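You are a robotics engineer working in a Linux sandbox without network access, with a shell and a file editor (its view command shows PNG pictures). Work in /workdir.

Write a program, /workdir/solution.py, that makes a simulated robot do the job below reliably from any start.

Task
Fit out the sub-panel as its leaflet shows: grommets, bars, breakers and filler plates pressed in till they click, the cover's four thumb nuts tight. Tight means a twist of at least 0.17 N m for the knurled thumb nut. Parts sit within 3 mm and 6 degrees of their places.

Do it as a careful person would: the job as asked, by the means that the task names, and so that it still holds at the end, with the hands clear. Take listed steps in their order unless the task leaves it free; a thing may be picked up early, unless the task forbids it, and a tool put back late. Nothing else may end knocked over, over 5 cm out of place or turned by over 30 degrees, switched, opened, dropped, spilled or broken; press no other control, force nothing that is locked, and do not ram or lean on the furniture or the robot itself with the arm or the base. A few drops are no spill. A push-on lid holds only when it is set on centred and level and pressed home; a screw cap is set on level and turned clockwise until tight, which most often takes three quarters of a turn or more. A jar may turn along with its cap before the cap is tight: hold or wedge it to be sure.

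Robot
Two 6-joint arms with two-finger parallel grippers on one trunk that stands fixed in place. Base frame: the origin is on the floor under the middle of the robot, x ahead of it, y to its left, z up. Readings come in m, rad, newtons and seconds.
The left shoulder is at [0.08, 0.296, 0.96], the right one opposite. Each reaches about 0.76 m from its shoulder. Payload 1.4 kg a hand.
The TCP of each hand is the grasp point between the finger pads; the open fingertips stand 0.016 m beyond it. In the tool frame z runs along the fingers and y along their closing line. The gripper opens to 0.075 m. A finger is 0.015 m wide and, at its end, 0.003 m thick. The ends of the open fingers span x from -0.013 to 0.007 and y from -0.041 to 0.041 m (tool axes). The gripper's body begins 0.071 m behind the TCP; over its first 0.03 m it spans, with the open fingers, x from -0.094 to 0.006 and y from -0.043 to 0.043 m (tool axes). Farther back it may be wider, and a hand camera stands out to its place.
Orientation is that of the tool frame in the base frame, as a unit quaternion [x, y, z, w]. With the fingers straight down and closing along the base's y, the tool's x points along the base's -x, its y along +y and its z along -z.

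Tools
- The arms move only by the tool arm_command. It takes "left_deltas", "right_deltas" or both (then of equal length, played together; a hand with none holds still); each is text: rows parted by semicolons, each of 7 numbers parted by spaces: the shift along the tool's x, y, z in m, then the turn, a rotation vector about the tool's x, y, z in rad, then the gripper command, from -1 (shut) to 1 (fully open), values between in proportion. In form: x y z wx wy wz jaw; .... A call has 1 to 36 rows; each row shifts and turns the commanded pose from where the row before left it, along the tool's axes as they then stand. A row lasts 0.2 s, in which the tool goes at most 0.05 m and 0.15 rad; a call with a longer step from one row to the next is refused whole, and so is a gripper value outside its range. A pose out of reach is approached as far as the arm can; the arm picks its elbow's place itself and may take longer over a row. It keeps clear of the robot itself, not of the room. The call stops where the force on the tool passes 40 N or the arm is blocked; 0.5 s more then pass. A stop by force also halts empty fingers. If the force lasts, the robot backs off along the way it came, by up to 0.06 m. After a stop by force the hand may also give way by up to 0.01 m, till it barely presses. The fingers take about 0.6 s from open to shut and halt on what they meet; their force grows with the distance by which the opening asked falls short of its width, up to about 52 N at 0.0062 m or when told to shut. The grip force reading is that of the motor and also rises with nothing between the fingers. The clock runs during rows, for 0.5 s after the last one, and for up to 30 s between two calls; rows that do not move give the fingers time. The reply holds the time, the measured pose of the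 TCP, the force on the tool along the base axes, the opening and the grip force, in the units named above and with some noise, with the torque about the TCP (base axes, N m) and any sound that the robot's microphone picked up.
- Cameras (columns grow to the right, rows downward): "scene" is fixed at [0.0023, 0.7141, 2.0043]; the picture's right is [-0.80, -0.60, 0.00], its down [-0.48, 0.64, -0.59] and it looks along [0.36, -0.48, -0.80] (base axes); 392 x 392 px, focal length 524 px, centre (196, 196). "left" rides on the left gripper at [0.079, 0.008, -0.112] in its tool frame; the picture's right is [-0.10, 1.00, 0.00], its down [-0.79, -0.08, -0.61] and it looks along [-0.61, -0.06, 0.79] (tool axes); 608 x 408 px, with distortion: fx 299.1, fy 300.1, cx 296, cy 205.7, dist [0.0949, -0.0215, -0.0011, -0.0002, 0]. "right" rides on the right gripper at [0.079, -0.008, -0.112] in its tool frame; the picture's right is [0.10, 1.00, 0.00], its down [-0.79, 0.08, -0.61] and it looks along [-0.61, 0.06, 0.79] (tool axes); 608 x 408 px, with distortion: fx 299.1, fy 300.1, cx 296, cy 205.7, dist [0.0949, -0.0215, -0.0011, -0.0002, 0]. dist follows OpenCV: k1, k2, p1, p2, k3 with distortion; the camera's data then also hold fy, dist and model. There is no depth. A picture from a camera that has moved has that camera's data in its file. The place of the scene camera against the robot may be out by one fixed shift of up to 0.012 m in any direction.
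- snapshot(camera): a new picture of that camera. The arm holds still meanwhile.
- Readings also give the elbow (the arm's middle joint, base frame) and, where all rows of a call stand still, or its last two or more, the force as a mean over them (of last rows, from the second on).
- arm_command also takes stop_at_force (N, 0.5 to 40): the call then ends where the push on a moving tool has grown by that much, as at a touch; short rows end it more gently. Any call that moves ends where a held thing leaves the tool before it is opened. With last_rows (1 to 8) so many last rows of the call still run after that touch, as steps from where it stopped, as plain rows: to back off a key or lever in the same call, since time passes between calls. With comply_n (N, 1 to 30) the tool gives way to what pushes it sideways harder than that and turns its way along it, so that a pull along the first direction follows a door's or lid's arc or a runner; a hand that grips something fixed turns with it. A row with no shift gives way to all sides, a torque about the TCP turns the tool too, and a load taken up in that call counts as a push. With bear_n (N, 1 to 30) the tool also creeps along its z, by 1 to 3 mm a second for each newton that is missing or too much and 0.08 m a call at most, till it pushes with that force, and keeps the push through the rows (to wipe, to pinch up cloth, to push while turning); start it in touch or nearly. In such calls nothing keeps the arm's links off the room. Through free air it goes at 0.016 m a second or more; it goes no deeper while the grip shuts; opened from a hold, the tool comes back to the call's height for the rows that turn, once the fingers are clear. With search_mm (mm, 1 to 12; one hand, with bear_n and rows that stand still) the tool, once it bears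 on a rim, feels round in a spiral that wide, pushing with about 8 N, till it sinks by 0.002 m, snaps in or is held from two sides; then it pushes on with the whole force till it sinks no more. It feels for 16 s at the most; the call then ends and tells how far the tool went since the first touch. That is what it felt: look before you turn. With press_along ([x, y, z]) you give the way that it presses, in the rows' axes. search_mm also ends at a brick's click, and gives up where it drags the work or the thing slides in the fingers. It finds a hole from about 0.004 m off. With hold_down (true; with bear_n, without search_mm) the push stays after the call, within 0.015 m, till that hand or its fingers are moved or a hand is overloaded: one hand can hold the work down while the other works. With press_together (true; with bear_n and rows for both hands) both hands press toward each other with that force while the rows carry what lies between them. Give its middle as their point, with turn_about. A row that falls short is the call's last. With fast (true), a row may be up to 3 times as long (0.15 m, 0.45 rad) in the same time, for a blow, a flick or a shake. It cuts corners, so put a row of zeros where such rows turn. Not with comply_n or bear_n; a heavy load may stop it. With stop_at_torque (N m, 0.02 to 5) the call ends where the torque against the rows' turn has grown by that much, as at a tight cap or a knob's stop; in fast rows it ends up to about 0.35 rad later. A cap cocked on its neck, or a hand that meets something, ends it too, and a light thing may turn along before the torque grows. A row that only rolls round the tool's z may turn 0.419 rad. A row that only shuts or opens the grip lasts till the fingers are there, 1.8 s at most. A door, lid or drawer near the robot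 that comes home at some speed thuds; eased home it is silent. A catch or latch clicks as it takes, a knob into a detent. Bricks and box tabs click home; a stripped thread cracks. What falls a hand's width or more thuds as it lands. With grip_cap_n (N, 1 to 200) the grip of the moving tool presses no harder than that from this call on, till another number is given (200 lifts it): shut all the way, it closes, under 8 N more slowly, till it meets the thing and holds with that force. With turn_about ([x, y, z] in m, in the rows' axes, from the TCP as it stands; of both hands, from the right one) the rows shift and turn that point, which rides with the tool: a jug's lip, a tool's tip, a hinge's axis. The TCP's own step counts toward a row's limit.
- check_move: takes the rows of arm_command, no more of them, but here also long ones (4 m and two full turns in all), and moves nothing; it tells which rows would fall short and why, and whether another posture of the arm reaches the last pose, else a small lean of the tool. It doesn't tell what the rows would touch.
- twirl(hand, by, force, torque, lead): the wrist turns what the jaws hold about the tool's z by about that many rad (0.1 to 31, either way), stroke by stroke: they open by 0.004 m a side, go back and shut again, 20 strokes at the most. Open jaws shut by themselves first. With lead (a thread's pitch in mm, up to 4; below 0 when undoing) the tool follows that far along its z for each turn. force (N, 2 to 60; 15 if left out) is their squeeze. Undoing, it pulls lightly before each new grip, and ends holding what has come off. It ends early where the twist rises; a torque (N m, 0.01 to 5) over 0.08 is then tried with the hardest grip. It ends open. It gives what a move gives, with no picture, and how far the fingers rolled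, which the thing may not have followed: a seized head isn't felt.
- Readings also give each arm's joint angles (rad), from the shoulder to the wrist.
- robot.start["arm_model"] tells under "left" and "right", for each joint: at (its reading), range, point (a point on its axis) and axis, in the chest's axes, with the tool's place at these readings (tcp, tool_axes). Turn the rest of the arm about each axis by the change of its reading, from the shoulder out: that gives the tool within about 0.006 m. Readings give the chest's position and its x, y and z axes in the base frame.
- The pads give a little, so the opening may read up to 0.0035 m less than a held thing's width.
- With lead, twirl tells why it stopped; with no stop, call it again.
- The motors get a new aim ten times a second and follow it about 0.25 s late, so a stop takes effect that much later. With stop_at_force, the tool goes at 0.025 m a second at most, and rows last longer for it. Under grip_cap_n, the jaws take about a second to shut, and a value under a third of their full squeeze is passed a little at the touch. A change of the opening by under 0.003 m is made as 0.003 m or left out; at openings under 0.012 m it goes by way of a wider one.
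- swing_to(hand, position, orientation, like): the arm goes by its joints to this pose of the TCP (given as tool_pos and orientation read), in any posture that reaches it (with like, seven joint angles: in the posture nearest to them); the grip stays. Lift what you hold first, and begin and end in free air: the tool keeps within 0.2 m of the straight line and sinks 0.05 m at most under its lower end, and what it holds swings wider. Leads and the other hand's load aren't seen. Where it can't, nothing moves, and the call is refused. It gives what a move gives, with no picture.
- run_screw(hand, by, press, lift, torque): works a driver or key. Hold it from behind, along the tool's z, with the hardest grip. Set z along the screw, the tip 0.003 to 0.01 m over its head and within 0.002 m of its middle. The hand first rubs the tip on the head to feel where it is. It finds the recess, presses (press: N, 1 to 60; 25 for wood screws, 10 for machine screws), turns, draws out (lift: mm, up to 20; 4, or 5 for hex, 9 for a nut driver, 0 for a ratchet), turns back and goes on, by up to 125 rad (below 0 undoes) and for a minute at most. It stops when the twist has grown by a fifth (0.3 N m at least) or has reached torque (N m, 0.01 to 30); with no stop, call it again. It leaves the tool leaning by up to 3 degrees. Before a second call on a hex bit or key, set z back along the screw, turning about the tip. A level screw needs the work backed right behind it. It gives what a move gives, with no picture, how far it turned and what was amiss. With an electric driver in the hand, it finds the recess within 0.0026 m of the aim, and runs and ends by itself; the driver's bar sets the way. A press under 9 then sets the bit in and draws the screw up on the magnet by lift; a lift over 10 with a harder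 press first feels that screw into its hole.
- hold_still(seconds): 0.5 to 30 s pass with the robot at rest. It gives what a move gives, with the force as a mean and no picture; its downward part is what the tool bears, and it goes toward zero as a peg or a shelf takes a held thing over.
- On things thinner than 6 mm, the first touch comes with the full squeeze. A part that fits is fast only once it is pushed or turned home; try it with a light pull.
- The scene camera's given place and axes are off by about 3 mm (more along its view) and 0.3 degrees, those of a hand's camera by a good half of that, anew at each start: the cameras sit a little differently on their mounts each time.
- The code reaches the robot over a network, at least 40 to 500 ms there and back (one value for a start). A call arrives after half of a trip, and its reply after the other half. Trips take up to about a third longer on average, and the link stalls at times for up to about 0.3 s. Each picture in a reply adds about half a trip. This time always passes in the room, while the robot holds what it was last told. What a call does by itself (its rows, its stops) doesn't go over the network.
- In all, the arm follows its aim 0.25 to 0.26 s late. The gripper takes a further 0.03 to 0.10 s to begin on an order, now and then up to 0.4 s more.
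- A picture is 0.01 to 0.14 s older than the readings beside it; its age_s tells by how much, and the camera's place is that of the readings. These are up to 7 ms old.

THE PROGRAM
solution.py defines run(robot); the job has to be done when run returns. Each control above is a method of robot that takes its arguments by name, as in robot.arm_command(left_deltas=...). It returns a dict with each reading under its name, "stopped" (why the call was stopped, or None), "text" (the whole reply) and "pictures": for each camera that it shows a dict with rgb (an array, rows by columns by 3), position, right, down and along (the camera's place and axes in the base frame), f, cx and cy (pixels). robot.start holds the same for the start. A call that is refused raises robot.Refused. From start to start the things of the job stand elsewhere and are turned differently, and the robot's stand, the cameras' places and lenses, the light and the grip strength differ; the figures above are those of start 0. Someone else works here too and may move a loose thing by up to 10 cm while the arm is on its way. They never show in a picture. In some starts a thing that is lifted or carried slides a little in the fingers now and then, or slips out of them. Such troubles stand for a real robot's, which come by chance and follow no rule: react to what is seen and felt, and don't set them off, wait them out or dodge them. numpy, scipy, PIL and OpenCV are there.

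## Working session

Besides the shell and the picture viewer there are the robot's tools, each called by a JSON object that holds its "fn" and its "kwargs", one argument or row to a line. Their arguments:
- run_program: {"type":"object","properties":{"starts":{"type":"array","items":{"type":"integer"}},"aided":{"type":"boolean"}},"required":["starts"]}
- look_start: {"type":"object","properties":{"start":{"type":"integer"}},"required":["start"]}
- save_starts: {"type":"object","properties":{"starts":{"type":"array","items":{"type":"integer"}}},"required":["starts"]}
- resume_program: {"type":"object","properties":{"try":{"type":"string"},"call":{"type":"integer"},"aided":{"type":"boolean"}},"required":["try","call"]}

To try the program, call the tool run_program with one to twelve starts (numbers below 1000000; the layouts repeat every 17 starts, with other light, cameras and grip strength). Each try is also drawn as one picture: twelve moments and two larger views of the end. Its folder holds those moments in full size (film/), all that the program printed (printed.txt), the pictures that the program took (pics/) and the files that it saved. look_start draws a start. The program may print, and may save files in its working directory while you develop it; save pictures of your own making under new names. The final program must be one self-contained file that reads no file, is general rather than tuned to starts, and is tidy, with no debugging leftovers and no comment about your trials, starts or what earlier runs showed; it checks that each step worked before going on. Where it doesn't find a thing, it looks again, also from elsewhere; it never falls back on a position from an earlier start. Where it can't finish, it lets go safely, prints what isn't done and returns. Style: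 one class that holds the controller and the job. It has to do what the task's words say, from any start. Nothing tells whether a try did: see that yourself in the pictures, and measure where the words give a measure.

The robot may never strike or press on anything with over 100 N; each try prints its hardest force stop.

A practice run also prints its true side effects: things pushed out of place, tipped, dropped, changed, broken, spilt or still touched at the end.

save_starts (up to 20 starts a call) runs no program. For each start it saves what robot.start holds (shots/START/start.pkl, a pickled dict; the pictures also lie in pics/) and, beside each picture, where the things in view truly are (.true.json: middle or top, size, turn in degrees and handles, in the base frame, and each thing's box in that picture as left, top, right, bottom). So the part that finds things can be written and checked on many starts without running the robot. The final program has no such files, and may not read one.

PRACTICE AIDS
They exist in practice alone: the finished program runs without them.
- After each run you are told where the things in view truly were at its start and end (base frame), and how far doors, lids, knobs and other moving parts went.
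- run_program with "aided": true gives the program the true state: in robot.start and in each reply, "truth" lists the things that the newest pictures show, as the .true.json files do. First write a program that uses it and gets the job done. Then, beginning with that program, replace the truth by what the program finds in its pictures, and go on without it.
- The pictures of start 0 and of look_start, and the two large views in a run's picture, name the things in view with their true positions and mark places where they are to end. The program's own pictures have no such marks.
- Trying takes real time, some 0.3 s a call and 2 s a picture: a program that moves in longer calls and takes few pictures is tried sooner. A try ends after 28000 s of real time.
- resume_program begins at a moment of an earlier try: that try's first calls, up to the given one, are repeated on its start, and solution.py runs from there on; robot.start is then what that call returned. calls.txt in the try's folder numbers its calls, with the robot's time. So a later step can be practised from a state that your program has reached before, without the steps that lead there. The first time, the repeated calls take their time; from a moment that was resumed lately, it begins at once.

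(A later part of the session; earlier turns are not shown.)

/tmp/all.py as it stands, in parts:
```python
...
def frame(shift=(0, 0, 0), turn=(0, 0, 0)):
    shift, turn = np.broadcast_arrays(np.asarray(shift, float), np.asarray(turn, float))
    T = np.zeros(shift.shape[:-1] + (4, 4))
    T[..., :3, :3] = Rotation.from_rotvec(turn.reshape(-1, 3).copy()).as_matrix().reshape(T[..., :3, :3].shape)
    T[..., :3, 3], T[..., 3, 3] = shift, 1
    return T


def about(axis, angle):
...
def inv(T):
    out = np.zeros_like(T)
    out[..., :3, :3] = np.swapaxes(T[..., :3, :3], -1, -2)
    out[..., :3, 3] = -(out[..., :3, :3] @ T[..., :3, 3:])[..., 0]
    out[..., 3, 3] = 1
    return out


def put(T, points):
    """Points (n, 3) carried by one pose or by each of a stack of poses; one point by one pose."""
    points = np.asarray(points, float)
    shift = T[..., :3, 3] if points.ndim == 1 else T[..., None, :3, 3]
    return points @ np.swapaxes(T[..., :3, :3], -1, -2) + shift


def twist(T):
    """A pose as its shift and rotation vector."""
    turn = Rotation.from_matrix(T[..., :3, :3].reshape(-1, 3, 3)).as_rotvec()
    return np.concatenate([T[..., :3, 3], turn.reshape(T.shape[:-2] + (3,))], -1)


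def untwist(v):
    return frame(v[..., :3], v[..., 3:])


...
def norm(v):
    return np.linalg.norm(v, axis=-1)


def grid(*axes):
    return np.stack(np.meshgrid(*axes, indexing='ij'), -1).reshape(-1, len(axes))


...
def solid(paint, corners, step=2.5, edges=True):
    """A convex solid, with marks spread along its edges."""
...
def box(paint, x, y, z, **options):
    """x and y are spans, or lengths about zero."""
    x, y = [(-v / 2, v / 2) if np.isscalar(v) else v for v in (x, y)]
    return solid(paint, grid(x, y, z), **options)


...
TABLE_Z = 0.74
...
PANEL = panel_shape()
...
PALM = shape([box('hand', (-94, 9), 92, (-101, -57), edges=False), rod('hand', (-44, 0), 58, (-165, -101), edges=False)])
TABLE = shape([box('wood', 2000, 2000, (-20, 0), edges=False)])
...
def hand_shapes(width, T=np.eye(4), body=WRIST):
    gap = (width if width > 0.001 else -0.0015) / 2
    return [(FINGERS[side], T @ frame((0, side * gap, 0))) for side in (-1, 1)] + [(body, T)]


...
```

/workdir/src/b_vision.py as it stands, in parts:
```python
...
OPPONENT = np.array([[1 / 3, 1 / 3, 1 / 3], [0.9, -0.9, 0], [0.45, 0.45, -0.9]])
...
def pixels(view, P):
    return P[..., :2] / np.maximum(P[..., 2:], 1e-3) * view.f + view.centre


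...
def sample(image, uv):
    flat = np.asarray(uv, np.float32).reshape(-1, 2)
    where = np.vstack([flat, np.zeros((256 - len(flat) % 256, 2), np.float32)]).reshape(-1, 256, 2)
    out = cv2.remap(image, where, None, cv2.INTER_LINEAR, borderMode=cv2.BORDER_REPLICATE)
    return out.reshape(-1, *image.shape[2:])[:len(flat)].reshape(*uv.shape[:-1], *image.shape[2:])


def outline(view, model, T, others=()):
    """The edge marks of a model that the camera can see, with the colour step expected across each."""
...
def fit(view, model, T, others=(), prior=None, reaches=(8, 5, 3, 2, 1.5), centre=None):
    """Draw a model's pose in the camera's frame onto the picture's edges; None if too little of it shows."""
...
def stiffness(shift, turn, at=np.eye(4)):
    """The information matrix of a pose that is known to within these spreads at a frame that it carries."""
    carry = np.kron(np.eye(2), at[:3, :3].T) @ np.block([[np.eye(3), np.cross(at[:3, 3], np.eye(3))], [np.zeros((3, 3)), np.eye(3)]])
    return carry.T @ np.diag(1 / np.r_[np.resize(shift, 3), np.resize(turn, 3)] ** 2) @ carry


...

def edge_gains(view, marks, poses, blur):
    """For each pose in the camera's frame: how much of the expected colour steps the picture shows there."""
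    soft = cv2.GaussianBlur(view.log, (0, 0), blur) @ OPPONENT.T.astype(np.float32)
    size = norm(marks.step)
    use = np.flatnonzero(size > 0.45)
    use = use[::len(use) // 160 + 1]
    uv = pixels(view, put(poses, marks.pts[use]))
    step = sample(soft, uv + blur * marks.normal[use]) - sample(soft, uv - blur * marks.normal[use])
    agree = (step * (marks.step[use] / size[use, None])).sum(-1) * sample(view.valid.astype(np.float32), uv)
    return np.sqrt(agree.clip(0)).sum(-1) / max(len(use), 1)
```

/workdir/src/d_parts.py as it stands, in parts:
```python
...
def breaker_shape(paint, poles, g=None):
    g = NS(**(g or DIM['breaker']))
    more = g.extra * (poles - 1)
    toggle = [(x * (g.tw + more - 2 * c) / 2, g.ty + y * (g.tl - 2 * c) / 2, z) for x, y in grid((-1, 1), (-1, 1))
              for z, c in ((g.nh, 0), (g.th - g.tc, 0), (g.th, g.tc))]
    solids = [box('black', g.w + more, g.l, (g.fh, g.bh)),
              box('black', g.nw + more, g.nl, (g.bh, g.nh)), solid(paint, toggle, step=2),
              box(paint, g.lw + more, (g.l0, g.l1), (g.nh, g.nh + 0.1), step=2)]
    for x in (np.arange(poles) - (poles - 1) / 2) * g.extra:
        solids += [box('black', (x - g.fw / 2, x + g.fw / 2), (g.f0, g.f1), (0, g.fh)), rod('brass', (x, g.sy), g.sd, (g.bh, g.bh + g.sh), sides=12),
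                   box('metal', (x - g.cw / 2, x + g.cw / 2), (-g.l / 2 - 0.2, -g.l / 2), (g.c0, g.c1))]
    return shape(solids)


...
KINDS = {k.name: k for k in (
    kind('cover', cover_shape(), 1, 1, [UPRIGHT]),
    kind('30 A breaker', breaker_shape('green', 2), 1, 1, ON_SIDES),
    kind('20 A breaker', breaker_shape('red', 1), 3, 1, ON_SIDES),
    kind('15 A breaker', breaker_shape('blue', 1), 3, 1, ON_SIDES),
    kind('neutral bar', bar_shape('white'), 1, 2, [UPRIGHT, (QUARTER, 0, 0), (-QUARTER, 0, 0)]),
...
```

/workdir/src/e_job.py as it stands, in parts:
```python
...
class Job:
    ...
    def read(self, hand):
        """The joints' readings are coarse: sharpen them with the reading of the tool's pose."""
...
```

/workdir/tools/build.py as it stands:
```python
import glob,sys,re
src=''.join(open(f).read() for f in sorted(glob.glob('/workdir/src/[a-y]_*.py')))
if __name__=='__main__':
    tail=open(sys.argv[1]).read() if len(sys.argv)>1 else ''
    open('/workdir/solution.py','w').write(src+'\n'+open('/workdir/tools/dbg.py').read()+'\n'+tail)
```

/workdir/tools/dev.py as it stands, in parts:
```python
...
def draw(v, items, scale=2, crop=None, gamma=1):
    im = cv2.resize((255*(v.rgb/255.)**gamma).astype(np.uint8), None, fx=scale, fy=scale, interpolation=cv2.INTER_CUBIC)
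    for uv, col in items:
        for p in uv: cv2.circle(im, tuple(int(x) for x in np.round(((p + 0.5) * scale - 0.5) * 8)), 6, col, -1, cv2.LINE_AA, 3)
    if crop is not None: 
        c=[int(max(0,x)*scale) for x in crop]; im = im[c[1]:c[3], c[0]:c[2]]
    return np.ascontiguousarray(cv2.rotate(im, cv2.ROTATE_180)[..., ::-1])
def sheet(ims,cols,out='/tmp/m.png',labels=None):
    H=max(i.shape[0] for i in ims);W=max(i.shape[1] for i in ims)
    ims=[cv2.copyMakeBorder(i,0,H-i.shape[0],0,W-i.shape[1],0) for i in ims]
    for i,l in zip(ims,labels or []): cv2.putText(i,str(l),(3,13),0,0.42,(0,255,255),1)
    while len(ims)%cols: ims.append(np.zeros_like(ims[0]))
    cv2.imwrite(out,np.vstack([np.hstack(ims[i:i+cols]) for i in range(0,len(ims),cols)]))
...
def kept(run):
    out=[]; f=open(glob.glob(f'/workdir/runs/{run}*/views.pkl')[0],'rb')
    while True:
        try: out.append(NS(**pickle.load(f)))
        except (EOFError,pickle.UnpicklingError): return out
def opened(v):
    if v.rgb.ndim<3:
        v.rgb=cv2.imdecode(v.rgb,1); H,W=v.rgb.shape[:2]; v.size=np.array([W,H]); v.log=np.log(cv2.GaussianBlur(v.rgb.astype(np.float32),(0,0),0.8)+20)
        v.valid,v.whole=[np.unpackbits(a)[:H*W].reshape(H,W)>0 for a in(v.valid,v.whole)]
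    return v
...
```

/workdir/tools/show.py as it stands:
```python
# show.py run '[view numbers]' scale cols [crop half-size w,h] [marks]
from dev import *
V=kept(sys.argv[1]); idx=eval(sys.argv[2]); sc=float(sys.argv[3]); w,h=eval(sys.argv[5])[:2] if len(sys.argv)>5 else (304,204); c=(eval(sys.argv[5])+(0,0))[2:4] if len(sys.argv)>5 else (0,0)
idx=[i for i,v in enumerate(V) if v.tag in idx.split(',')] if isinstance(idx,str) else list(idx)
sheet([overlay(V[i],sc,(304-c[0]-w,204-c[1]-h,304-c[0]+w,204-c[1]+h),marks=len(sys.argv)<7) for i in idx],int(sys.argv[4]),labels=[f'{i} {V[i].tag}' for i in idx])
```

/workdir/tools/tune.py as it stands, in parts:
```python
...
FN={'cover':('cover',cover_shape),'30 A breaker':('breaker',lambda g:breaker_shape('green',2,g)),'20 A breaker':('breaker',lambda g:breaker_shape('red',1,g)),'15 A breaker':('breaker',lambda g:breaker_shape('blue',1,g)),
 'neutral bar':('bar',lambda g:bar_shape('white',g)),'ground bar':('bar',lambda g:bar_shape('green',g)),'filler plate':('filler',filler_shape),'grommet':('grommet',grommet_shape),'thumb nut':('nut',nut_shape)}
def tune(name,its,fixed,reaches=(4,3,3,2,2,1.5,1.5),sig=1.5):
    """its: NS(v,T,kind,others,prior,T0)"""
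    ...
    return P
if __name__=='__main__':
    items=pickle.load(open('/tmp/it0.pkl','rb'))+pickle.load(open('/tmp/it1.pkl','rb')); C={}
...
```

```bash
cd /workdir; for s in 8 10 6; do echo == $s; W=150 tools/lg 021_start$s 'settle\|travel\|panel\|press\|down\|view\|CHECK\|relaxed' | head -70; done
```

```text
== 8
 pick 30 A breaker left depth 1 value 0.36 then stand [0.448 0.278 0.766]
 sharpen 0.52 [0. 2.3 1.6 -6.8 0. -0.]
 closed 45.8 of 44.9 50.8
 held 0.50 266 [-1.1 -0.3 -0.3 -0.9 7.7 -0.7]
 stand left depth 1 value 0.40
 stood 0.556404988701893
 pick 30 A breaker left depth 0 value 0.98 then seat [0.283 0.19 0.778]
 sharpen 0.45 [1.7 -2.2 0. 0. 0. -3.7]
 closed 44.4 of 44.3 51.0
 held 0.49 324 [-0.5 -0.1 -0.7 2.3 -2.3 -4.6]
 seat left depth 0 value 0.99
 held 0.41 324 [0.8 -0.1 -4.4 0.6 -12.5 -2.6]
 held 0.41 324 [0.5 -0. -0.5 0. -1.9 -1.1]
 reply: {'heard': 'snap'}
 RESULT 30 A breaker slots 1 and 2 True
 pick 20 A breaker left depth 2 value 0.11 then stand [0.409 0.459 0.778]
 sharpen 0.46 [4.1 -1.4 0. 0. 0. 5.2]
 closed 18.4 of 18.0 51.0
 held 0.52 166 [-0.2 -0.4 -1.7 8.7 -16.5 -8.5]
 stand left depth 1 value 0.11
 stood 0.46245500077716206
 pick 20 A breaker left depth 1 value 0.23 then seat [0.441 0.27 0.778]
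 sharpen 0.23 [0. 0. 0. 0. 0. 0.]
 closed 18.2 of 18.0 51.1
 held 0.52 202 [-3.3 -0.5 -1.5 10.8 -5.3 -15.9]
 seat left depth 0 value 0.51
 held 0.46 192 [0.1 -0.1 -0.5 1.4 -1.3 -1.2]
 held 0.44 192 [-0.1 -0.2 0.2 3.4 -0.4 -2.6]
 held 0.45 193 [-0. -0.2 0. 4.2 3.6 -3.7]
 held 0.42 193 [-0. -0. 0.1 0.6 6.6 1.3]
 held 0.44 182 [-0.5 -0.2 1.1 1. -6.1 -1.6]
 held 0.50 198 [0.5 0.3 -1.2 -7.1 -13.2 12.6]
 held 0.47 188 [0.2 -0.2 -0.5 0.6 -2.8 2.1]
 reply: {'heard': 'snap'}
 RESULT 20 A breaker slot 3 True
 pick 20 A breaker left depth 1 value 0.46 then hand over [0.446 0.38 0.752]
 sharpen 0.49 [0. -2.5 -2. 1.1 0. 0.]
 closed 48.3 of 50.8 51.1
 held 0.51 142 [0.2 -0.2 -3.3 -4.5 5.7 -10.]
 hand over left depth 1 value 0.48
 offered 0.52 164 [1.7 -0.3 0.5 -1.3 5.6 0.9]
 closed 17.9 of 18.0 51.2
 held 0.50 185 [0.3 0.1 1.3 -1.8 -25.2 1.8]
 seat right depth 0 value 0.96
 held 0.45 193 [-0.3 0. 0.9 -2.5 11.9 3.3]
 held 0.47 195 [0. -0. -0.1 -1.6 -1.6 1.1]
 reply: {'heard': 'snap'}
 RESULT 20 A breaker slot 5 True
 pick 20 A breaker left depth 2 value 0.10 then hand over [0.306 0.434 0.752]
 sharpen 0.57 [0. 2.8 -3.9 -18.1 0. -0.]
 closed 0.0 of 50.8 34.8
 pick 20 A breaker left depth 2 value 0.10 then hand over [0.31 0.437 0.752]
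 sharpen 0.29 [0. -0.2 0.1 -5.3 0. -0.]
 closed 40.0 of 50.8 51.1
 pick 20 A breaker left depth 2 value 0.10 then hand over [0.31 0.437 0.752]
 sharpen 0.27 [0. 1.6 -2.8 54. 0. 0.]
 closed 0.0 of 50.8 39.4
 pick 20 A breaker left depth 2 value 0.10 then hand over [0.313 0.436 0.752]
 sharpen 0.08 [0. -0. 0. 0. 0. 0.]
 closed 0.0 of 44.9 34.6
 pick 20 A breaker left depth 2 value 0.10 then hand over [0.313 0.436 0.752]
 sharpen 0.04 [0. -0. 0. 0. 0. 0.]
 closed 0.0 of 44.9 39.0
 pick 20 A breaker left depth 2 value 0.10 then hand over [0.313 0.436 0.752]
 sharpen 0.04 [0. -0. 0. 0. 0. 0.]
 closed 0.0 of 44.9 35.5
 RESULT none slot 6
 pick 15 A breaker left depth 2 value 0.05 then seat [0.473 0.184 0.778]
 sharpen 0.46 [0.7 0.9 0. 0. 0. 14.9]
 closed 18.2 of 18.0 50.9
== 10
 pick 30 A breaker left depth 1 value 0.38 then hand over [0.404 0.384 0.766]
 sharpen 0.49 [0. 1.4 -1.1 9.1 0. 0.]
 closed 48.5 of 50.8 51.1
 held 0.47 146 [-0.6 0.3 -2.3 1.4 3.4 6.3]
 hand over left depth 1 value 0.47
 offered 0.50 283 [-1.7 -0.9 -0.8 1.3 7.4 -7.2]
 closed 44.5 of 44.3 51.4
 held 0.48 289 [-0.4 -0.1 2.2 -1.4 27.2 0.6]
 seat right depth 0 value 0.90
 held 0.49 292 [0.2 -0.1 -2.4 -0.6 -24.4 1.2]
 held 0.50 293 [0.1 -0.1 -0.1 -0.3 -0.3 1.]
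 held 0.51 291 [-0.1 -0.1 0.2 -1.1 24.6 -0.5]
 held 0.50 293 [0.1 -0.1 -0. -1.7 5.6 0.6]
 held 0.51 293 [0. -0. -0. -1. 0.3 0.]
 held 0.50 293 [-0. -0. 0.1 -1. 3.2 -0.1]
 held 0.52 291 [-0.1 -0. 0.2 -0.3 14.3 -0.3]
 held 0.53 291 [0. -0. -0.1 -0.2 -0.4 -0.3]
 held 0.51 291 [0. -0. 0. -0.1 5.7 -0.6]
 held 0.51 292 [-0. -0. 0. -0.3 -0.1 0.]
 reply: {'heard': 'snap'}
 held 0.51 290 [0.1 0.1 -0.2 -2.5 -34.6 3.3]
 RESULT 30 A breaker slots 1 and 2 False
 pick 20 A breaker left depth 1 value 0.12 then hand over [0.388 0.274 0.752]
 sharpen 0.57 [0. 1.9 0.4 11. 0. 0.]
 closed 48.3 of 50.8 51.1
 held 0.45 136 [-0.8 0.2 -2.1 2.7 -4.4 2.8]
 hand over left depth 1 value 0.13
 offered 0.58 161 [0.2 0.5 0.4 0.4 -6.4 2.4]
 closed 18.1 of 18.0 50.4
 held 0.56 172 [-1.2 -0.1 2.6 0.6 21. -8.9]
 seat right depth 0 value 0.35
 held 0.50 175 [0.7 -0.1 -2.7 -0.7 -22.9 0.6]
 held 0.51 178 [0.5 -0.1 -0.7 0.2 14.2 -0.5]
 held 0.61 176 [-1.2 -0. 1.4 0.6 -42.3 3.9]
 held 0.59 176 [-0.1 -0. 0.2 0.3 0.7 2.1]
 held 0.55 165 [1.1 -0.1 -1.2 0.8 30.5 -2.4]
 held 0.54 169 [0.1 -0. 2.3 0.1 62. -0.1]
 held 0.56 163 [0. -0. -2.3 -0.2 -44.2 1.5]
 held 0.54 176 [-1. -0. 1.1 0.2 -6.1 0.8]
 held 0.54 145 [-0. -0. 0.1 0.2 5.1 2.]
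 held 0.57 141 [0. -0. -0. 0.3 4.8 1.1]
 SETBACK stopped in row 5 (right hand): the arm was blocked; the commanded pose is now the measured one
 regain [1. -12. -12. 22. -0. -0.] None
== 6
 pick 30 A breaker left depth 1 value 0.48 then hand over [0.413 0.354 0.766]
 sharpen 0.32 [0. -1.9 0.7 26.8 0. 0.]
 closed 0.0 of 48.5 46.6
 pick 30 A breaker left depth 1 value 0.48 then hand over [0.415 0.353 0.766]
 sharpen 0.33 [0. -3.2 -2.9 87.7 0. 0.]
 closed 40.7 of 48.5 60.1
 pick 30 A breaker left depth 1 value 0.48 then hand over [0.422 0.355 0.766]
 sharpen 0.40 [0. -2.8 -1.6 -14. 0. -0.]
 closed 40.3 of 48.5 60.3
 pick 30 A breaker left depth 1 value 0.48 then hand over [0.424 0.357 0.766]
 sharpen 0.33 [0. -8.7 -0.1 -94.8 0. -0.]
 closed 48.6 of 48.5 60.1
 held 0.72 122 [0.4 -0. -7.4 2.4 0.9 -0.9]
 hand over left depth 1 value 0.53
 offered 0.58 323 [-1.7 -0. 1. 2.1 7.6 -8.6]
 closed 44.5 of 44.3 60.1
 held 0.53 327 [0.8 0.2 -0.5 -2.2 17.3 6.3]
 seat right depth 0 value 0.95
 held 0.47 331 [-1.2 -0. -4.5 -1. -17.3 2.4]
 held 0.46 335 [0.1 -0. -0.2 -0.2 -2.4 0.9]
 reply: {'heard': 'snap'}
 RESULT 30 A breaker slots 1 and 2 True
 pick 20 A breaker left depth 1 value 0.28 then seat [0.514 0.203 0.778]
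 sharpen 0.53 [0.1 2.8 0. 0. 0. -7.1]
 closed 18.2 of 18.0 59.8
 held 0.58 174 [0.8 -0. 0.3 0.8 -6. -1.4]
 seat left depth 0 value 0.46
 held 0.47 177 [0.8 -0.2 -2.8 3.2 -7.8 -3.3]
 held 0.47 182 [0.4 -0.1 -0.3 3. -8.3 -2.4]
 reply: {'heard': 'snap'}
 RESULT 20 A breaker slot 3 True
 pick 20 A breaker left depth 1 value 0.53 then hand over [0.533 0.45 0.752]
 sharpen 0.39 [0. 1.7 2.7 10.5 0. 0.]
 closed 48.2 of 50.8 60.0
 held 0.55 136 [-1.4 0.2 -1.6 1.2 18. 10.6]
 hand over left depth 1 value 0.55
 offered 0.53 169 [2.3 -1.7 0.1 -6.7 3.9 -0.8]
 closed 18.2 of 18.0 60.3
 held 0.52 177 [-0.5 -0. -0.5 1.6 6. -3.2]
 seat right depth 0 value 0.98
 held 0.52 189 [0.2 -0. -0.8 -2. -10.9 1.7]
 held 0.54 190 [0.1 -0. -0.5 -1.4 -3.9 0.9]
 reply: {'heard': 'snap'}
 RESULT 20 A breaker slot 5 True
 pick 20 A breaker left depth 1 value 0.13 then hand over [0.292 0.195 0.752]
 sharpen 0.46 [0. 4.1 -0.3 -2.8 0. -0.]
 closed 48.1 of 48.5 59.6
 held 0.25 94 [0. 0.1 -2.2 -0.6 -53.1 -3.6]
 hand over left depth 1 value 0.16
 offered 0.39 231 [-2.3 1.6 1.9 -6.6 -5.4 -3.9]
 closed 18.0 of 18.0 59.8
 held 0.35 172 [-0.5 0.1 -0.8 -0.3 10.6 1.2]
 seat right depth 0 value 0.23
 held 0.26 174 [0.5 -0.1 -1.9 -0.5 -10.5 -0.]
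 held 0.29 180 [0.3 -0.1 -1.6 -0.2 -7.9 -0.4]
 held 0.35 168 [-0.7 -0. 0. 1.4 0.7 -1.3]
 held 0.35 188 [-0.8 -0. 0.9 -0.7 -0.3 0.8]
 held 0.37 167 [0.2 0. -0.3 0.2 -7.3 -0.1]
 held 0.37 169 [-0.3 -0. 0.3 0.5 2.2 -0.2]
 held 0.36 178 [-0.1 0. 0.2 -0.9 0.7 0.9]
 held 0.34 188 [-0.2 0. 0.1 -0.1 2. 0.3]
 held 0.35 177 [0.3 0. -0.5 0.7 -7.6 0.2]
 held 0.35 165 [0.3 0. -0.5 0.1 -11.1 0.4]
 held 0.37 178 [-0.5 -0. 0.8 -0.1 6.2 -0.]
 RESULT 20 A breaker slot 6 False
 pick 15 A breaker left depth 1 value 0.16 then seat [0.488 0.264 0.778]
 sharpen 0.57 [0.6 1.6 0. 0. 0. 21.]
 closed 18.0 of 18.0 59.4
 held 0.50 184 [0.8 -0.2 -1.8 1.4 -0.2 -0.9]
 seat left depth 0 value 0.34
```

```bash
cd /workdir/tools; export OMP_NUM_THREADS=1 OPENBLAS_NUM_THREADS=1; for s in 8 10 6; do echo == $s; grep -h "press\|RESULT\|heard" ../runs/021_start$s/log.txt | grep -v view | python3 -c "
import sys,re
prev=[];snap=False
for l in sys.stdin:
    if 'heard' in l: snap=True; continue
    if 'RESULT' in l: print('  ',l.split(']',1)[1].strip(),'| max',max(prev) if prev else 0,'n',len(prev)); prev=[]; continue
    prev.append(int(re.search(r'press (-?\d+)',l).group(1)))
    if snap: print('   snap at',' '.join(l.split(']',1)[1].split())); snap=False
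"; done; grep -n "pick\|closed" ../runs/021_start6/log.txt | head -12 | cut -c1-100;  grep -A45 "pick 30" ../runs/021_start6/log.txt | head -24 | cut -c1-150; python3 show.py 021_start6 'range(0,6)' 1.5 3 '(200,150,0,20)'
```

```text
== 8
   snap at press 20 [1.4 3.6 0.3] [ 0.9 -0.2 -0. ] F [ 1.1 0.1 16.2]
   RESULT 30 A breaker slots 1 and 2 True | max 20 n 5
   snap at press 16 [0.9 0.4 3.3] [-0.9 -0.2 0.6] F [-2. 1.8 15. ]
   RESULT 20 A breaker slot 3 True | max 16 n 14
   snap at press 20 [-2.7 0.7 3.8] [0.4 0.4 0.3] F [ 1. 1.5 17.6]
   RESULT 20 A breaker slot 5 True | max 20 n 5
   RESULT none slot 6 | max 0 n 0
   snap at press 20 [1.2 0.6 3.7] [ 0.1 -0.3 0. ] F [-1.1 1.5 17.4]
   RESULT 15 A breaker slot 4 True | max 20 n 5
== 10
   RESULT 30 A breaker slots 1 and 2 False | max 16 n 34
   snap at press 4 [ 10.8 -15.1 38.9] [-2.9 -2.2 0.1] F [-2.8 -2.9 -0.6]
== 6
   snap at press 22 [0.1 1.7 4.6] [ 0.3 -0.1 0.2] F [ 1.1 2.3 19.7]
   RESULT 30 A breaker slots 1 and 2 True | max 22 n 6
   snap at press 24 [0.9 4.6 3.1] [ 0.9 -0.3 0.2] F [ 1.3 -1.3 21.4]
   RESULT 20 A breaker slot 3 True | max 24 n 6
   snap at press 20 [-0.8 2.5 5.2] [0.6 0.3 0. ] F [ 0.4 0.4 17.8]
   RESULT 20 A breaker slot 5 True | max 20 n 5
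   RESULT 20 A breaker slot 6 False | max 8 n 18
   snap at press 20 [-0.3 2.4 5.2] [ 0.4 -0. 0.1] F [-0.2 0. 18. ]
   RESULT 15 A breaker slot 4 True | max 20 n 11
21:[24 24] pick 30 A breaker left depth 1 value 0.48 then hand over [0.413 0.354 0.766]
23:[26 44]    view 0 pick
27:[30 50]    closed 0.0 of 48.5 46.6
28:[32 53] pick 30 A breaker left depth 1 value 0.48 then hand over [0.415 0.353 0.766]
30:[34 54]    view 1 pick
34:[37 59]    closed 40.7 of 48.5 60.1
35:[39 62] pick 30 A breaker left depth 1 value 0.48 then hand over [0.422 0.355 0.766]
37:[41 63]    view 2 pick
41:[44 67]    closed 40.3 of 48.5 60.3
42:[46 70] pick 30 A breaker left depth 1 value 0.48 then hand over [0.424 0.357 0.766]
44:[48 71]    view 3 pick
48:[51 76]    closed 48.6 of 48.5 60.1
[24 24] pick 30 A breaker left depth 1 value 0.48 then hand over [0.413 0.354 0.766]
[24 24]    travel left way 1 room 3 ends [16. 16.]
[26 44]    view 0 pick
[26 44]    sharpen 0.32 [ 0.  -1.9  0.7 26.8  0.   0. ]
[27 45]    settle 0.3/-0 [ 0.2 -0.2 -0.2]
[29 48]    settle 4.1/1 0.5/1 [ 0.5 -0.2  1.2]
[30 50]    closed 0.0 of 48.5 46.6
[32 53] pick 30 A breaker left depth 1 value 0.48 then hand over [0.415 0.353 0.766]
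[32 53]    travel left way 1 room 3 ends [15. 16.]
[34 54]    view 1 pick
[34 54]    sharpen 0.33 [ 0.  -3.2 -2.9 87.7  0.   0. ]
[35 55]    settle 1.2/-0 [-0.3  1.1 -0.2]
[36 57]    settle 0.7/-1 [-0.4  0.5 -1.3]
[37 59]    closed 40.7 of 48.5 60.1
[39 62] pick 30 A breaker left depth 1 value 0.48 then hand over [0.422 0.355 0.766]
[39 62]    travel left way 1 room 3 ends [16. 16.]
[41 63]    view 2 pick
[41 63]    sharpen 0.40 [  0.   -2.8  -1.6 -14.    0.   -0. ]
[42 64]    settle 0.6/0 [-0.4 -0.4  0.2]
[43 66]    settle 0.6/-1 [ 0.1 -0.6 -0.9]
[44 67]    closed 40.3 of 48.5 60.3
[46 70] pick 30 A breaker left depth 1 value 0.48 then hand over [0.424 0.357 0.766]
[46 70]    travel left way 1 room 3 ends [15. 16.]
[48 71]    view 3 pick
```

View /tmp/m.png

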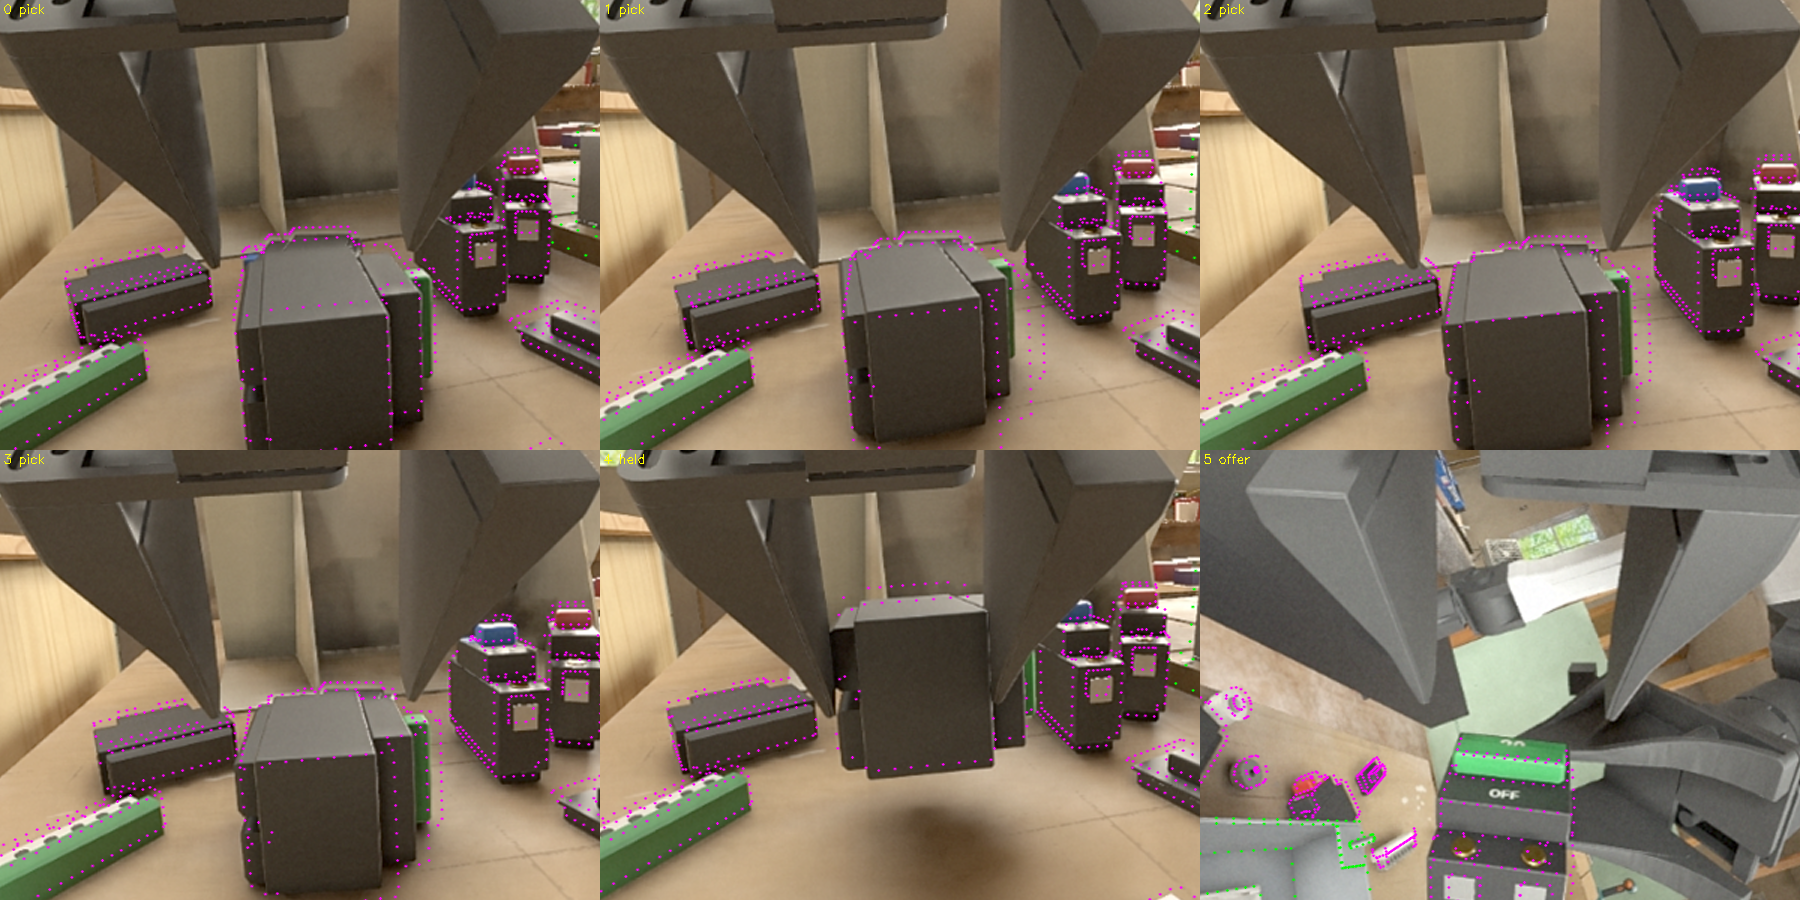

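```bash
cd /workdir; export OMP_NUM_THREADS=1 OPENBLAS_NUM_THREADS=1
python3 - <<'E'
s=open('src/b_vision.py').read()
i=s.index('def edge_gains')
s=s[:i]+'''def edge_gains(view, marks, poses, blur):
    """For each pose in the camera's frame: how much of the expected edges the picture shows there."""
    soft = cv2.GaussianBlur(view.log, (0, 0), blur) @ OPPONENT.T.astype(np.float32)
    use = np.arange(len(marks.idx))[::len(marks.idx) // 200 + 1]
    size, uv = norm(marks.step[use]), pixels(view, put(poses, marks.pts[use]))
    step = sample(soft, uv + blur * marks.normal[use]) - sample(soft, uv - blur * marks.normal[use])
    agree = np.where(size > 0.45, (step * marks.step[use]).sum(-1) / (size + 1e-9), np.abs(step[..., 0]))
    return np.sqrt((agree * sample(view.valid.astype(np.float32), uv)).clip(0, 0.25)).sum(-1) / max(len(use), 1)


def seek(view, model, T, others, prior):
    """Like fit, for a pose that may be as far off as the prior allows: the best of several starts."""
    marks, random = outline(view, model, T, others), np.random.default_rng(0)
    if len(marks.idx) < 10:
        return None
    spread = np.linalg.cholesky(np.linalg.inv(prior))
    draws = random.normal(size=(1500, 6))
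    for blur, size in ((3, 0.3), (2, 0.12), (1.2, 0)):
        merit = edge_gains(view, marks, T @ untwist(draws @ spread.T), blur) - 0.002 * (draws ** 2).sum(1)
        spots, best = pixels(view, put(T @ untwist(draws @ spread.T), marks.pts[::len(marks.pts) // 8])), []
        for _ in range(12 if size else 3):
            best.append(merit.argmax())
            merit[norm(spots - spots[best[-1]]).mean(1) < 1.2 * blur + 1] = -9
        draws = (draws[best][:, None] + size * random.normal(size=(len(best), 60 if size else 1, 6))).reshape(-1, 6)
    fits = [fit(view, model, start, others, prior, (4, 2.5, 1.5, 1.5), T) for start in [T, *(T @ untwist(draws @ spread.T))]]
    return max(filter(None, fits), key=lambda found: found.score * found.count ** 0.3, default=None)

'''
open('src/b_vision.py','w').write(s)
E
cat > tools/k1.py <<'E'
# collect close sightings of parts from kept views -> /tmp/close_<run>.pkl
from dev import *
def context(v,i):
    b=inv(v.pose); held=[(n,T,w) for n,T,w,k in v.hands if i in k]
    others=[(TABLE,b@frame((0,0,TABLE_Z-0.012))),(PANEL,b@v.panel)]+[(KINDS[n].model,b@T) for j,(n,T) in enumerate(v.parts) if j!=i and norm(T[:3,3]-v.parts[i][1][:3,3])<0.16]+[x for n,T,w,_ in v.hands for x in hand_shapes(w,b@T,PALM)]
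    return others,held
if __name__=='__main__':
  for run in sys.argv[2:]:
    V=kept(run); out=[]; last={}; t=time.time()
    for vi,v in enumerate(V):
        for i,(n,T) in enumerate(v.parts):
            k=KINDS[n]; C=inv(v.pose)@T; P=put(C,k.middle)
            if sys.argv[1] not in n or norm(P)>0.21+k.radius*(n=='cover') or (np.abs(pixels(opened(v),P)-v.size/2)>v.size/2).any(): continue
            if i in last and norm(twist(inv(last[i])@C)*(1,1,1,.1,.1,.1))<0.015: continue
            last[i]=C; others,held=context(v,i)
            f=seek(v,k.model,C,others,stiffness(0.004,0.03,frame(k.middle)))
            if f and f.count>min(60,len(k.model.marks)/10): out.append(NS(run=run,vi=vi,i=i,kind=n,T=f.T,score=f.score,count=f.count,held=bool(held)))
    print(run,len(out),np.percentile([o.score for o in out],[10,50,90]).round(2),'%.0fs'%(time.time()-t)); pickle.dump(out,open(f'/tmp/close_{sys.argv[1]}_{run}.pkl','wb'))
E
cd tools; (timeout 500 python3 k1.py breaker 021_start8 020 & timeout 500 python3 k1.py breaker 021_start6 021_start10; wait)
cat > k2.py <<'E'
from k1 import *
import tune as TU
def load(name):
    its=[o for f in glob.glob(f'/tmp/close_{name}_*.pkl') for o in pickle.load(open(f,'rb'))]; C={}
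    for o in its:
        if o.run not in C: C[o.run]=kept(o.run)
    return its,C
def ready(its,C):
    for o in its: o.v=opened(C[o.run][o.vi]); o.others=context(o.v,o.i)[0]; o.T0=o.T; o.prior=stiffness(0.004,0.03,frame(KINDS[o.kind].middle))
    return its
def pics(its,shapes,k=4,r=75):
    ims=[]
    for o in its:
        f=fit(o.v,shapes(o.kind),o.T,o.others,o.prior,(1.5,)); uv=f.marks.uv.mean(0).clip(r,o.v.size-r)
        ims.append(draw(o.v,[(f.marks.uv[f.good>0.5],(0,255,0)),(f.marks.uv[f.good<=0.5],(255,0,0))],k,(uv[0]-r,uv[1]-r,uv[0]+r,uv[1]+r),0.7))
    sheet(ims,3,labels=['%s %d %.2f'%(o.run,o.vi,o.score) for o in its])
if __name__=='__main__':
    name=sys.argv[1]; its,C=load(name); its=ready(sorted([o for o in its if o.score>0.4],key=lambda o:-o.count*o.score/norm(o.T[:3,3]))[:110],C)
    P=TU.tune(name,its,sys.argv[2].split(','),(3,2.5,2,2,1.5,1.5))
    pics(its[::len(its)//6][:6],lambda k:TU.FN[k][1](P))
E
timeout 500 python3 k2.py breaker w,th,extra
```

```text
021_start8 21 [0.43 0.5  0.6 ] 3s
020 4 [0.4  0.5  0.53] 0s
021_start6 24 [0.45 0.53 0.61] 4s
021_start10 9 [0.44 0.51 0.59] 1s
breaker 54 score [0.52 0.6  0.69]
   breaker=dict(w=25.0, l=73.2, fw=19.2, f0=-32.1, f1=32.4, fh=8.2, bh=49.3, nw=24.4, nl=45.1, nh=64.0, tw=18.0, tl=10.8, ty=-1.7, th=75.0, tc=0.5, lw=23.6, l0=8.5, l1=21.2, sy=-30.4, sd=8.7, sh=1.5, cw=11.5, c0=29.0, c1=41.6, extra=26.3)
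   sd l:0.20 fw:0.44 f0:0.33 f1:0.30 fh:0.17 nl:0.17 tw:0.16 tl:0.17 lw:0.32 l1:0.16 sh:0.15 c0:0.17 c1:0.17
```

View /tmp/m.png

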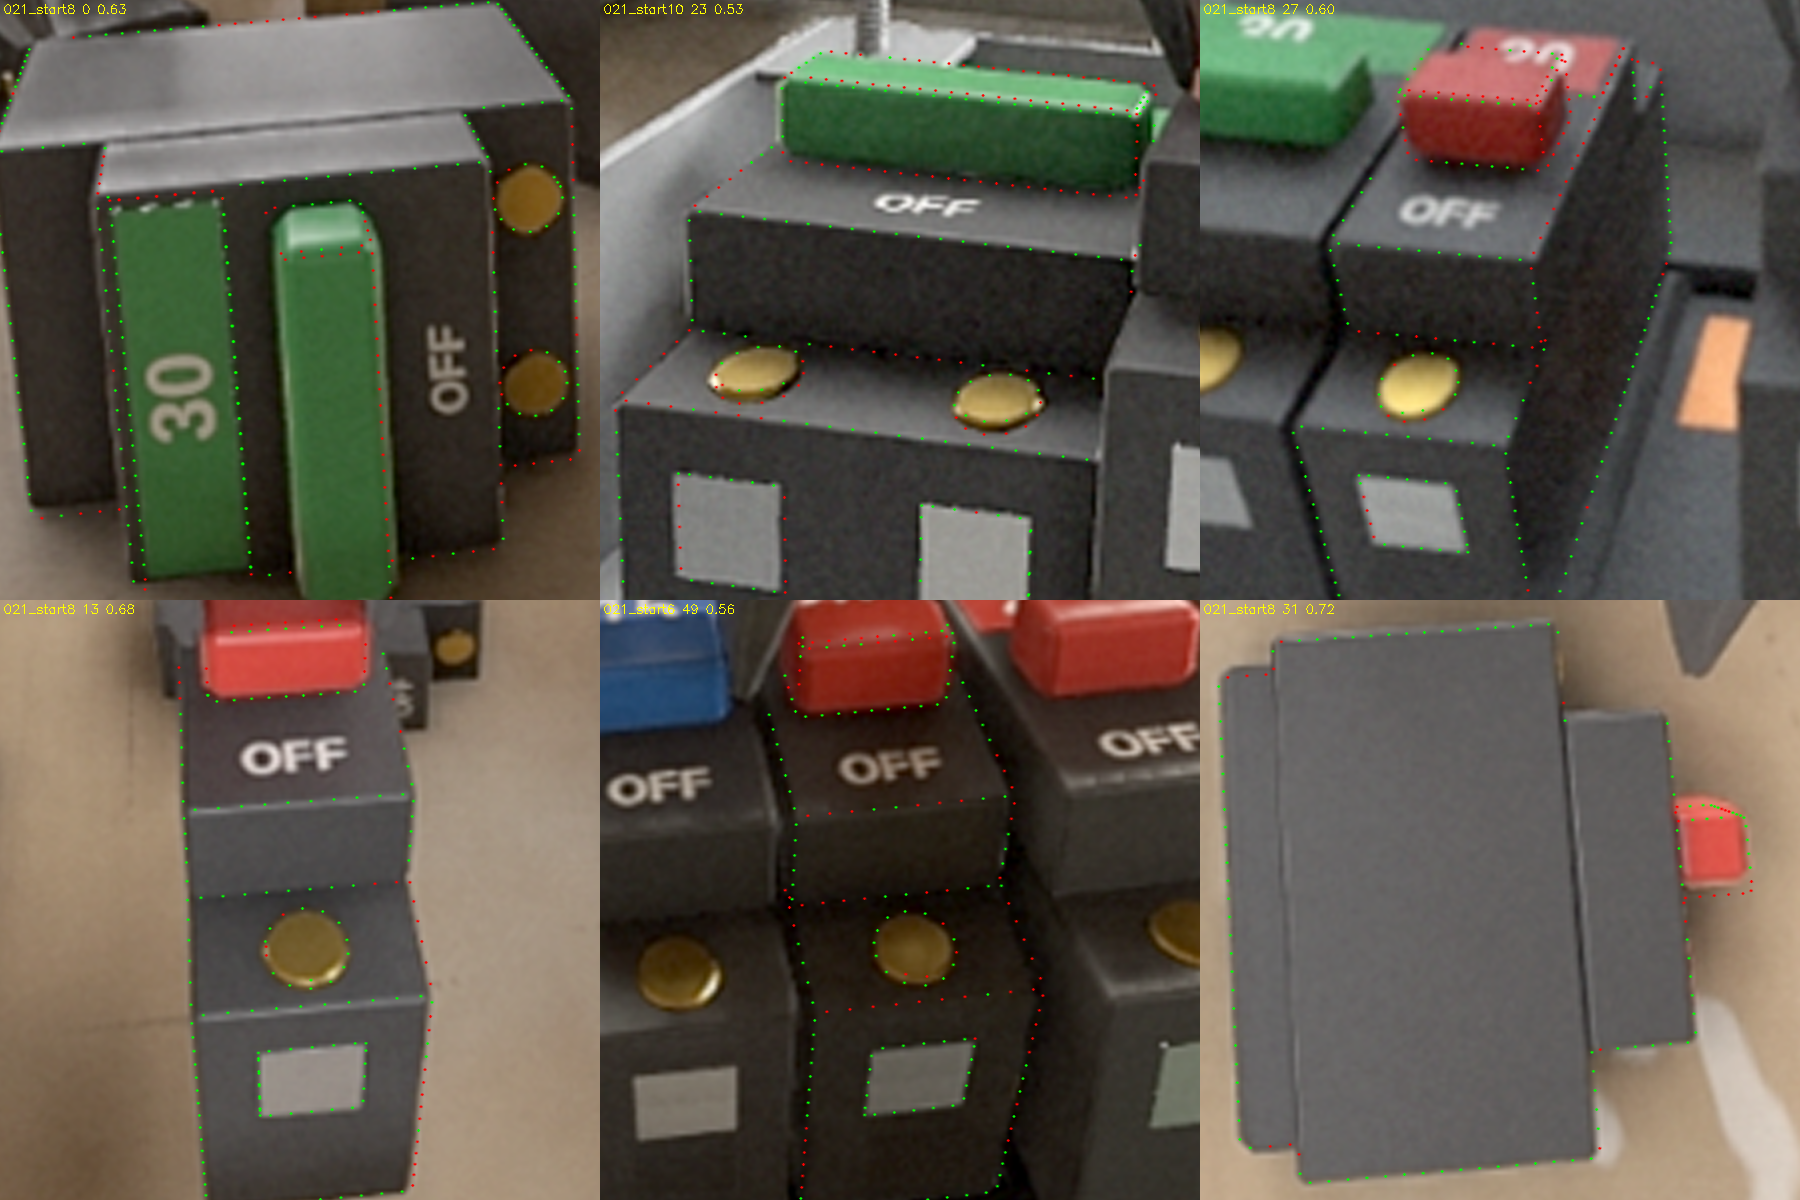

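```bash
cd /workdir; export OMP_NUM_THREADS=1 OPENBLAS_NUM_THREADS=1
python3 - <<'E'
import re
s=open('src/d_parts.py').read()
s=re.sub(r' breaker=dict\(.*?\),  #dbg',' breaker=dict(w=25.0, l=73.2, fw=19.2, f0=-32.2, f1=32.2, fh=8.2, fc=1.2, bh=49.3, nw=24.4, nl=45.1, nh=64.0, tw=18.6, tl=11.2, ty=-1.7, th=75.0, tc=1.2, lw=23.6, l0=8.5, l1=21.2, sy=-30.4, sd=8.7, sh=1.5, cw=11.5, c0=29.0, c1=41.6, extra=26.2),  #dbg',s,1)
a=s.index('    toggle = [(x * (g.tw'); b=s.index('    solids = [box(\'black\', g.w + more')
s=s[:a]+'''    toggle = [(x * (g.tw + more - 2 * a) / 2, g.ty + y * (g.tl - 2 * b) / 2, z) for x, y in grid((-1, 1), (-1, 1))
              for a, b, z in ((0, g.tc, g.nh), (g.tc, 0, g.nh), (0, g.tc, g.th - g.tc), (g.tc, 0, g.th - g.tc), (g.tc, g.tc, g.th))]
'''+s[b:]
s=s.replace("box('black', (x - g.fw / 2, x + g.fw / 2), (g.f0, g.f1), (0, g.fh)),","solid('black', [(x + a * (g.fw / 2 - c), b * (g.f1 - c), z) for a, b in grid((-1, 1), (-1, 1)) for c, z in ((g.fc, 0), (0, g.fc), (0, g.fh))]),\n                  ")
s=s.replace("f0=-32.2, ","")
open('src/d_parts.py','w').write(s)
s=open('tools/k1.py').read()
s=s.replace("            if f and f.count>min","""            if 'breaker' in n:
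                g=seek(v,k.model,C@about(Z,np.pi),others,stiffness(0.004,0.03,frame(k.middle)))
                if f and g and g.score*g.count**0.3>f.score*f.count**0.3: print('flip',run,vi,i,'%.2f %d > %.2f %d'%(g.score,g.count,f.score,f.count)); f=g
            if f and f.count>min""")
open('tools/k1.py','w').write(s)
E
cd tools; (timeout 500 python3 k1.py breaker 021_start8 020 & timeout 500 python3 k1.py breaker 021_start6 021_start10; wait); timeout 500 python3 k2.py breaker th
```

```text
021_start8 21 [0.48 0.56 0.66] 6s
020 4 [0.37 0.55 0.6 ] 1s
021_start6 24 [0.5  0.57 0.67] 8s
021_start10 9 [0.47 0.56 0.59] 3s
breaker 55 score [0.53 0.64 0.73]
   breaker=dict(w=24.4, l=73.6, fw=19.7, f1=33.3, fh=8.5, fc=1.9, bh=49.9, nw=24.4, nl=45.3, nh=64.6, tw=17.7, tl=9.7, ty=-2.3, th=75.0, tc=0.1, lw=23.9, l0=8.4, l1=21.2, sy=-30.6, sd=8.7, sh=1.5, cw=11.5, c0=29.4, c1=42.1, extra=26.3)
   sd l:0.20 fw:0.32 f1:0.18 fh:0.17 nl:0.17 lw:0.32 l0:0.16 l1:0.17 sh:0.15 c0:0.17 c1:0.16<stdin>:3: DeprecationWarning: 'count' is passed as positional argument
```

```bash
cd /workdir; export OMP_NUM_THREADS=1 OPENBLAS_NUM_THREADS=1
python3 - <<'E'
import re
s=open('src/d_parts.py').read()
s=re.sub(r' breaker=dict\(.*?\),  #dbg',' breaker=dict(w=24.6, l=74.0, fw=19.8, f1=33.4, fh=8.5, fc=1.9, bh=50.1, nw=24.6, nl=45.5, nh=64.9, tw=18.6, tl=11.0, ty=-2.5, th=75.4, tc=1.2, lw=24.0, l0=8.4, l1=21.3, sy=-30.7, sd=8.7, sh=1.5, cw=11.5, c0=29.5, c1=42.3, extra=26.3),  #dbg',s,count=1)
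open('src/d_parts.py','w').write(s)
E
cd tools; cat > /tmp/z.py <<'E'
import sys; sys.path.insert(0,'/workdir/tools')
from k2 import *
its,C=load('breaker'); its=ready(sorted([o for o in its if o.score>0.4],key=lambda o:-o.count*o.score/norm(o.T[:3,3]))[:110],C)
P=TU.tune('breaker',its,['l','tc','tw','tl','ty','th'],(2,1.5,1.5))
ims=[];lab=[]
for o in sorted(its,key=lambda o:put(o.T,(0,0,0.07))[2]):
    if o.held or '20' not in o.kind and len(ims)!=3: continue
    sh=TU.FN[o.kind][1](P); uv=pixels(o.v,put(o.T,(0,-0.002,0.07))); r=36
    if (uv<r).any() or (uv>o.v.size-r).any(): continue
    pts=sh.marks[sh.owner==2]; m=outline(o.v,sh,o.T)
    ims.append(draw(o.v,[(m.uv,(0,255,0))],6,(uv[0]-r,uv[1]-r,uv[0]+r,uv[1]+r),0.7)); lab.append('%s %d'%(o.run,o.vi))
sheet(ims[:12],4,labels=lab)
E
python3 /tmp/z.py
```

```text
breaker 55 score [0.47 0.62 0.74]
   breaker=dict(w=24.4, l=74.0, fw=19.9, f1=33.6, fh=8.6, fc=2.1, bh=50.2, nw=24.4, nl=45.7, nh=65.0, tw=18.6, tl=11.0, ty=-2.5, th=75.4, tc=1.2, lw=24.0, l0=8.5, l1=21.3, sy=-30.7, sd=8.7, sh=1.3, cw=11.5, c0=29.7, c1=42.4, extra=26.4)
   sd fw:0.30 fh:0.18 lw:0.33 l1:0.15 sh:0.16 c0:0.18 c1:0.16
```

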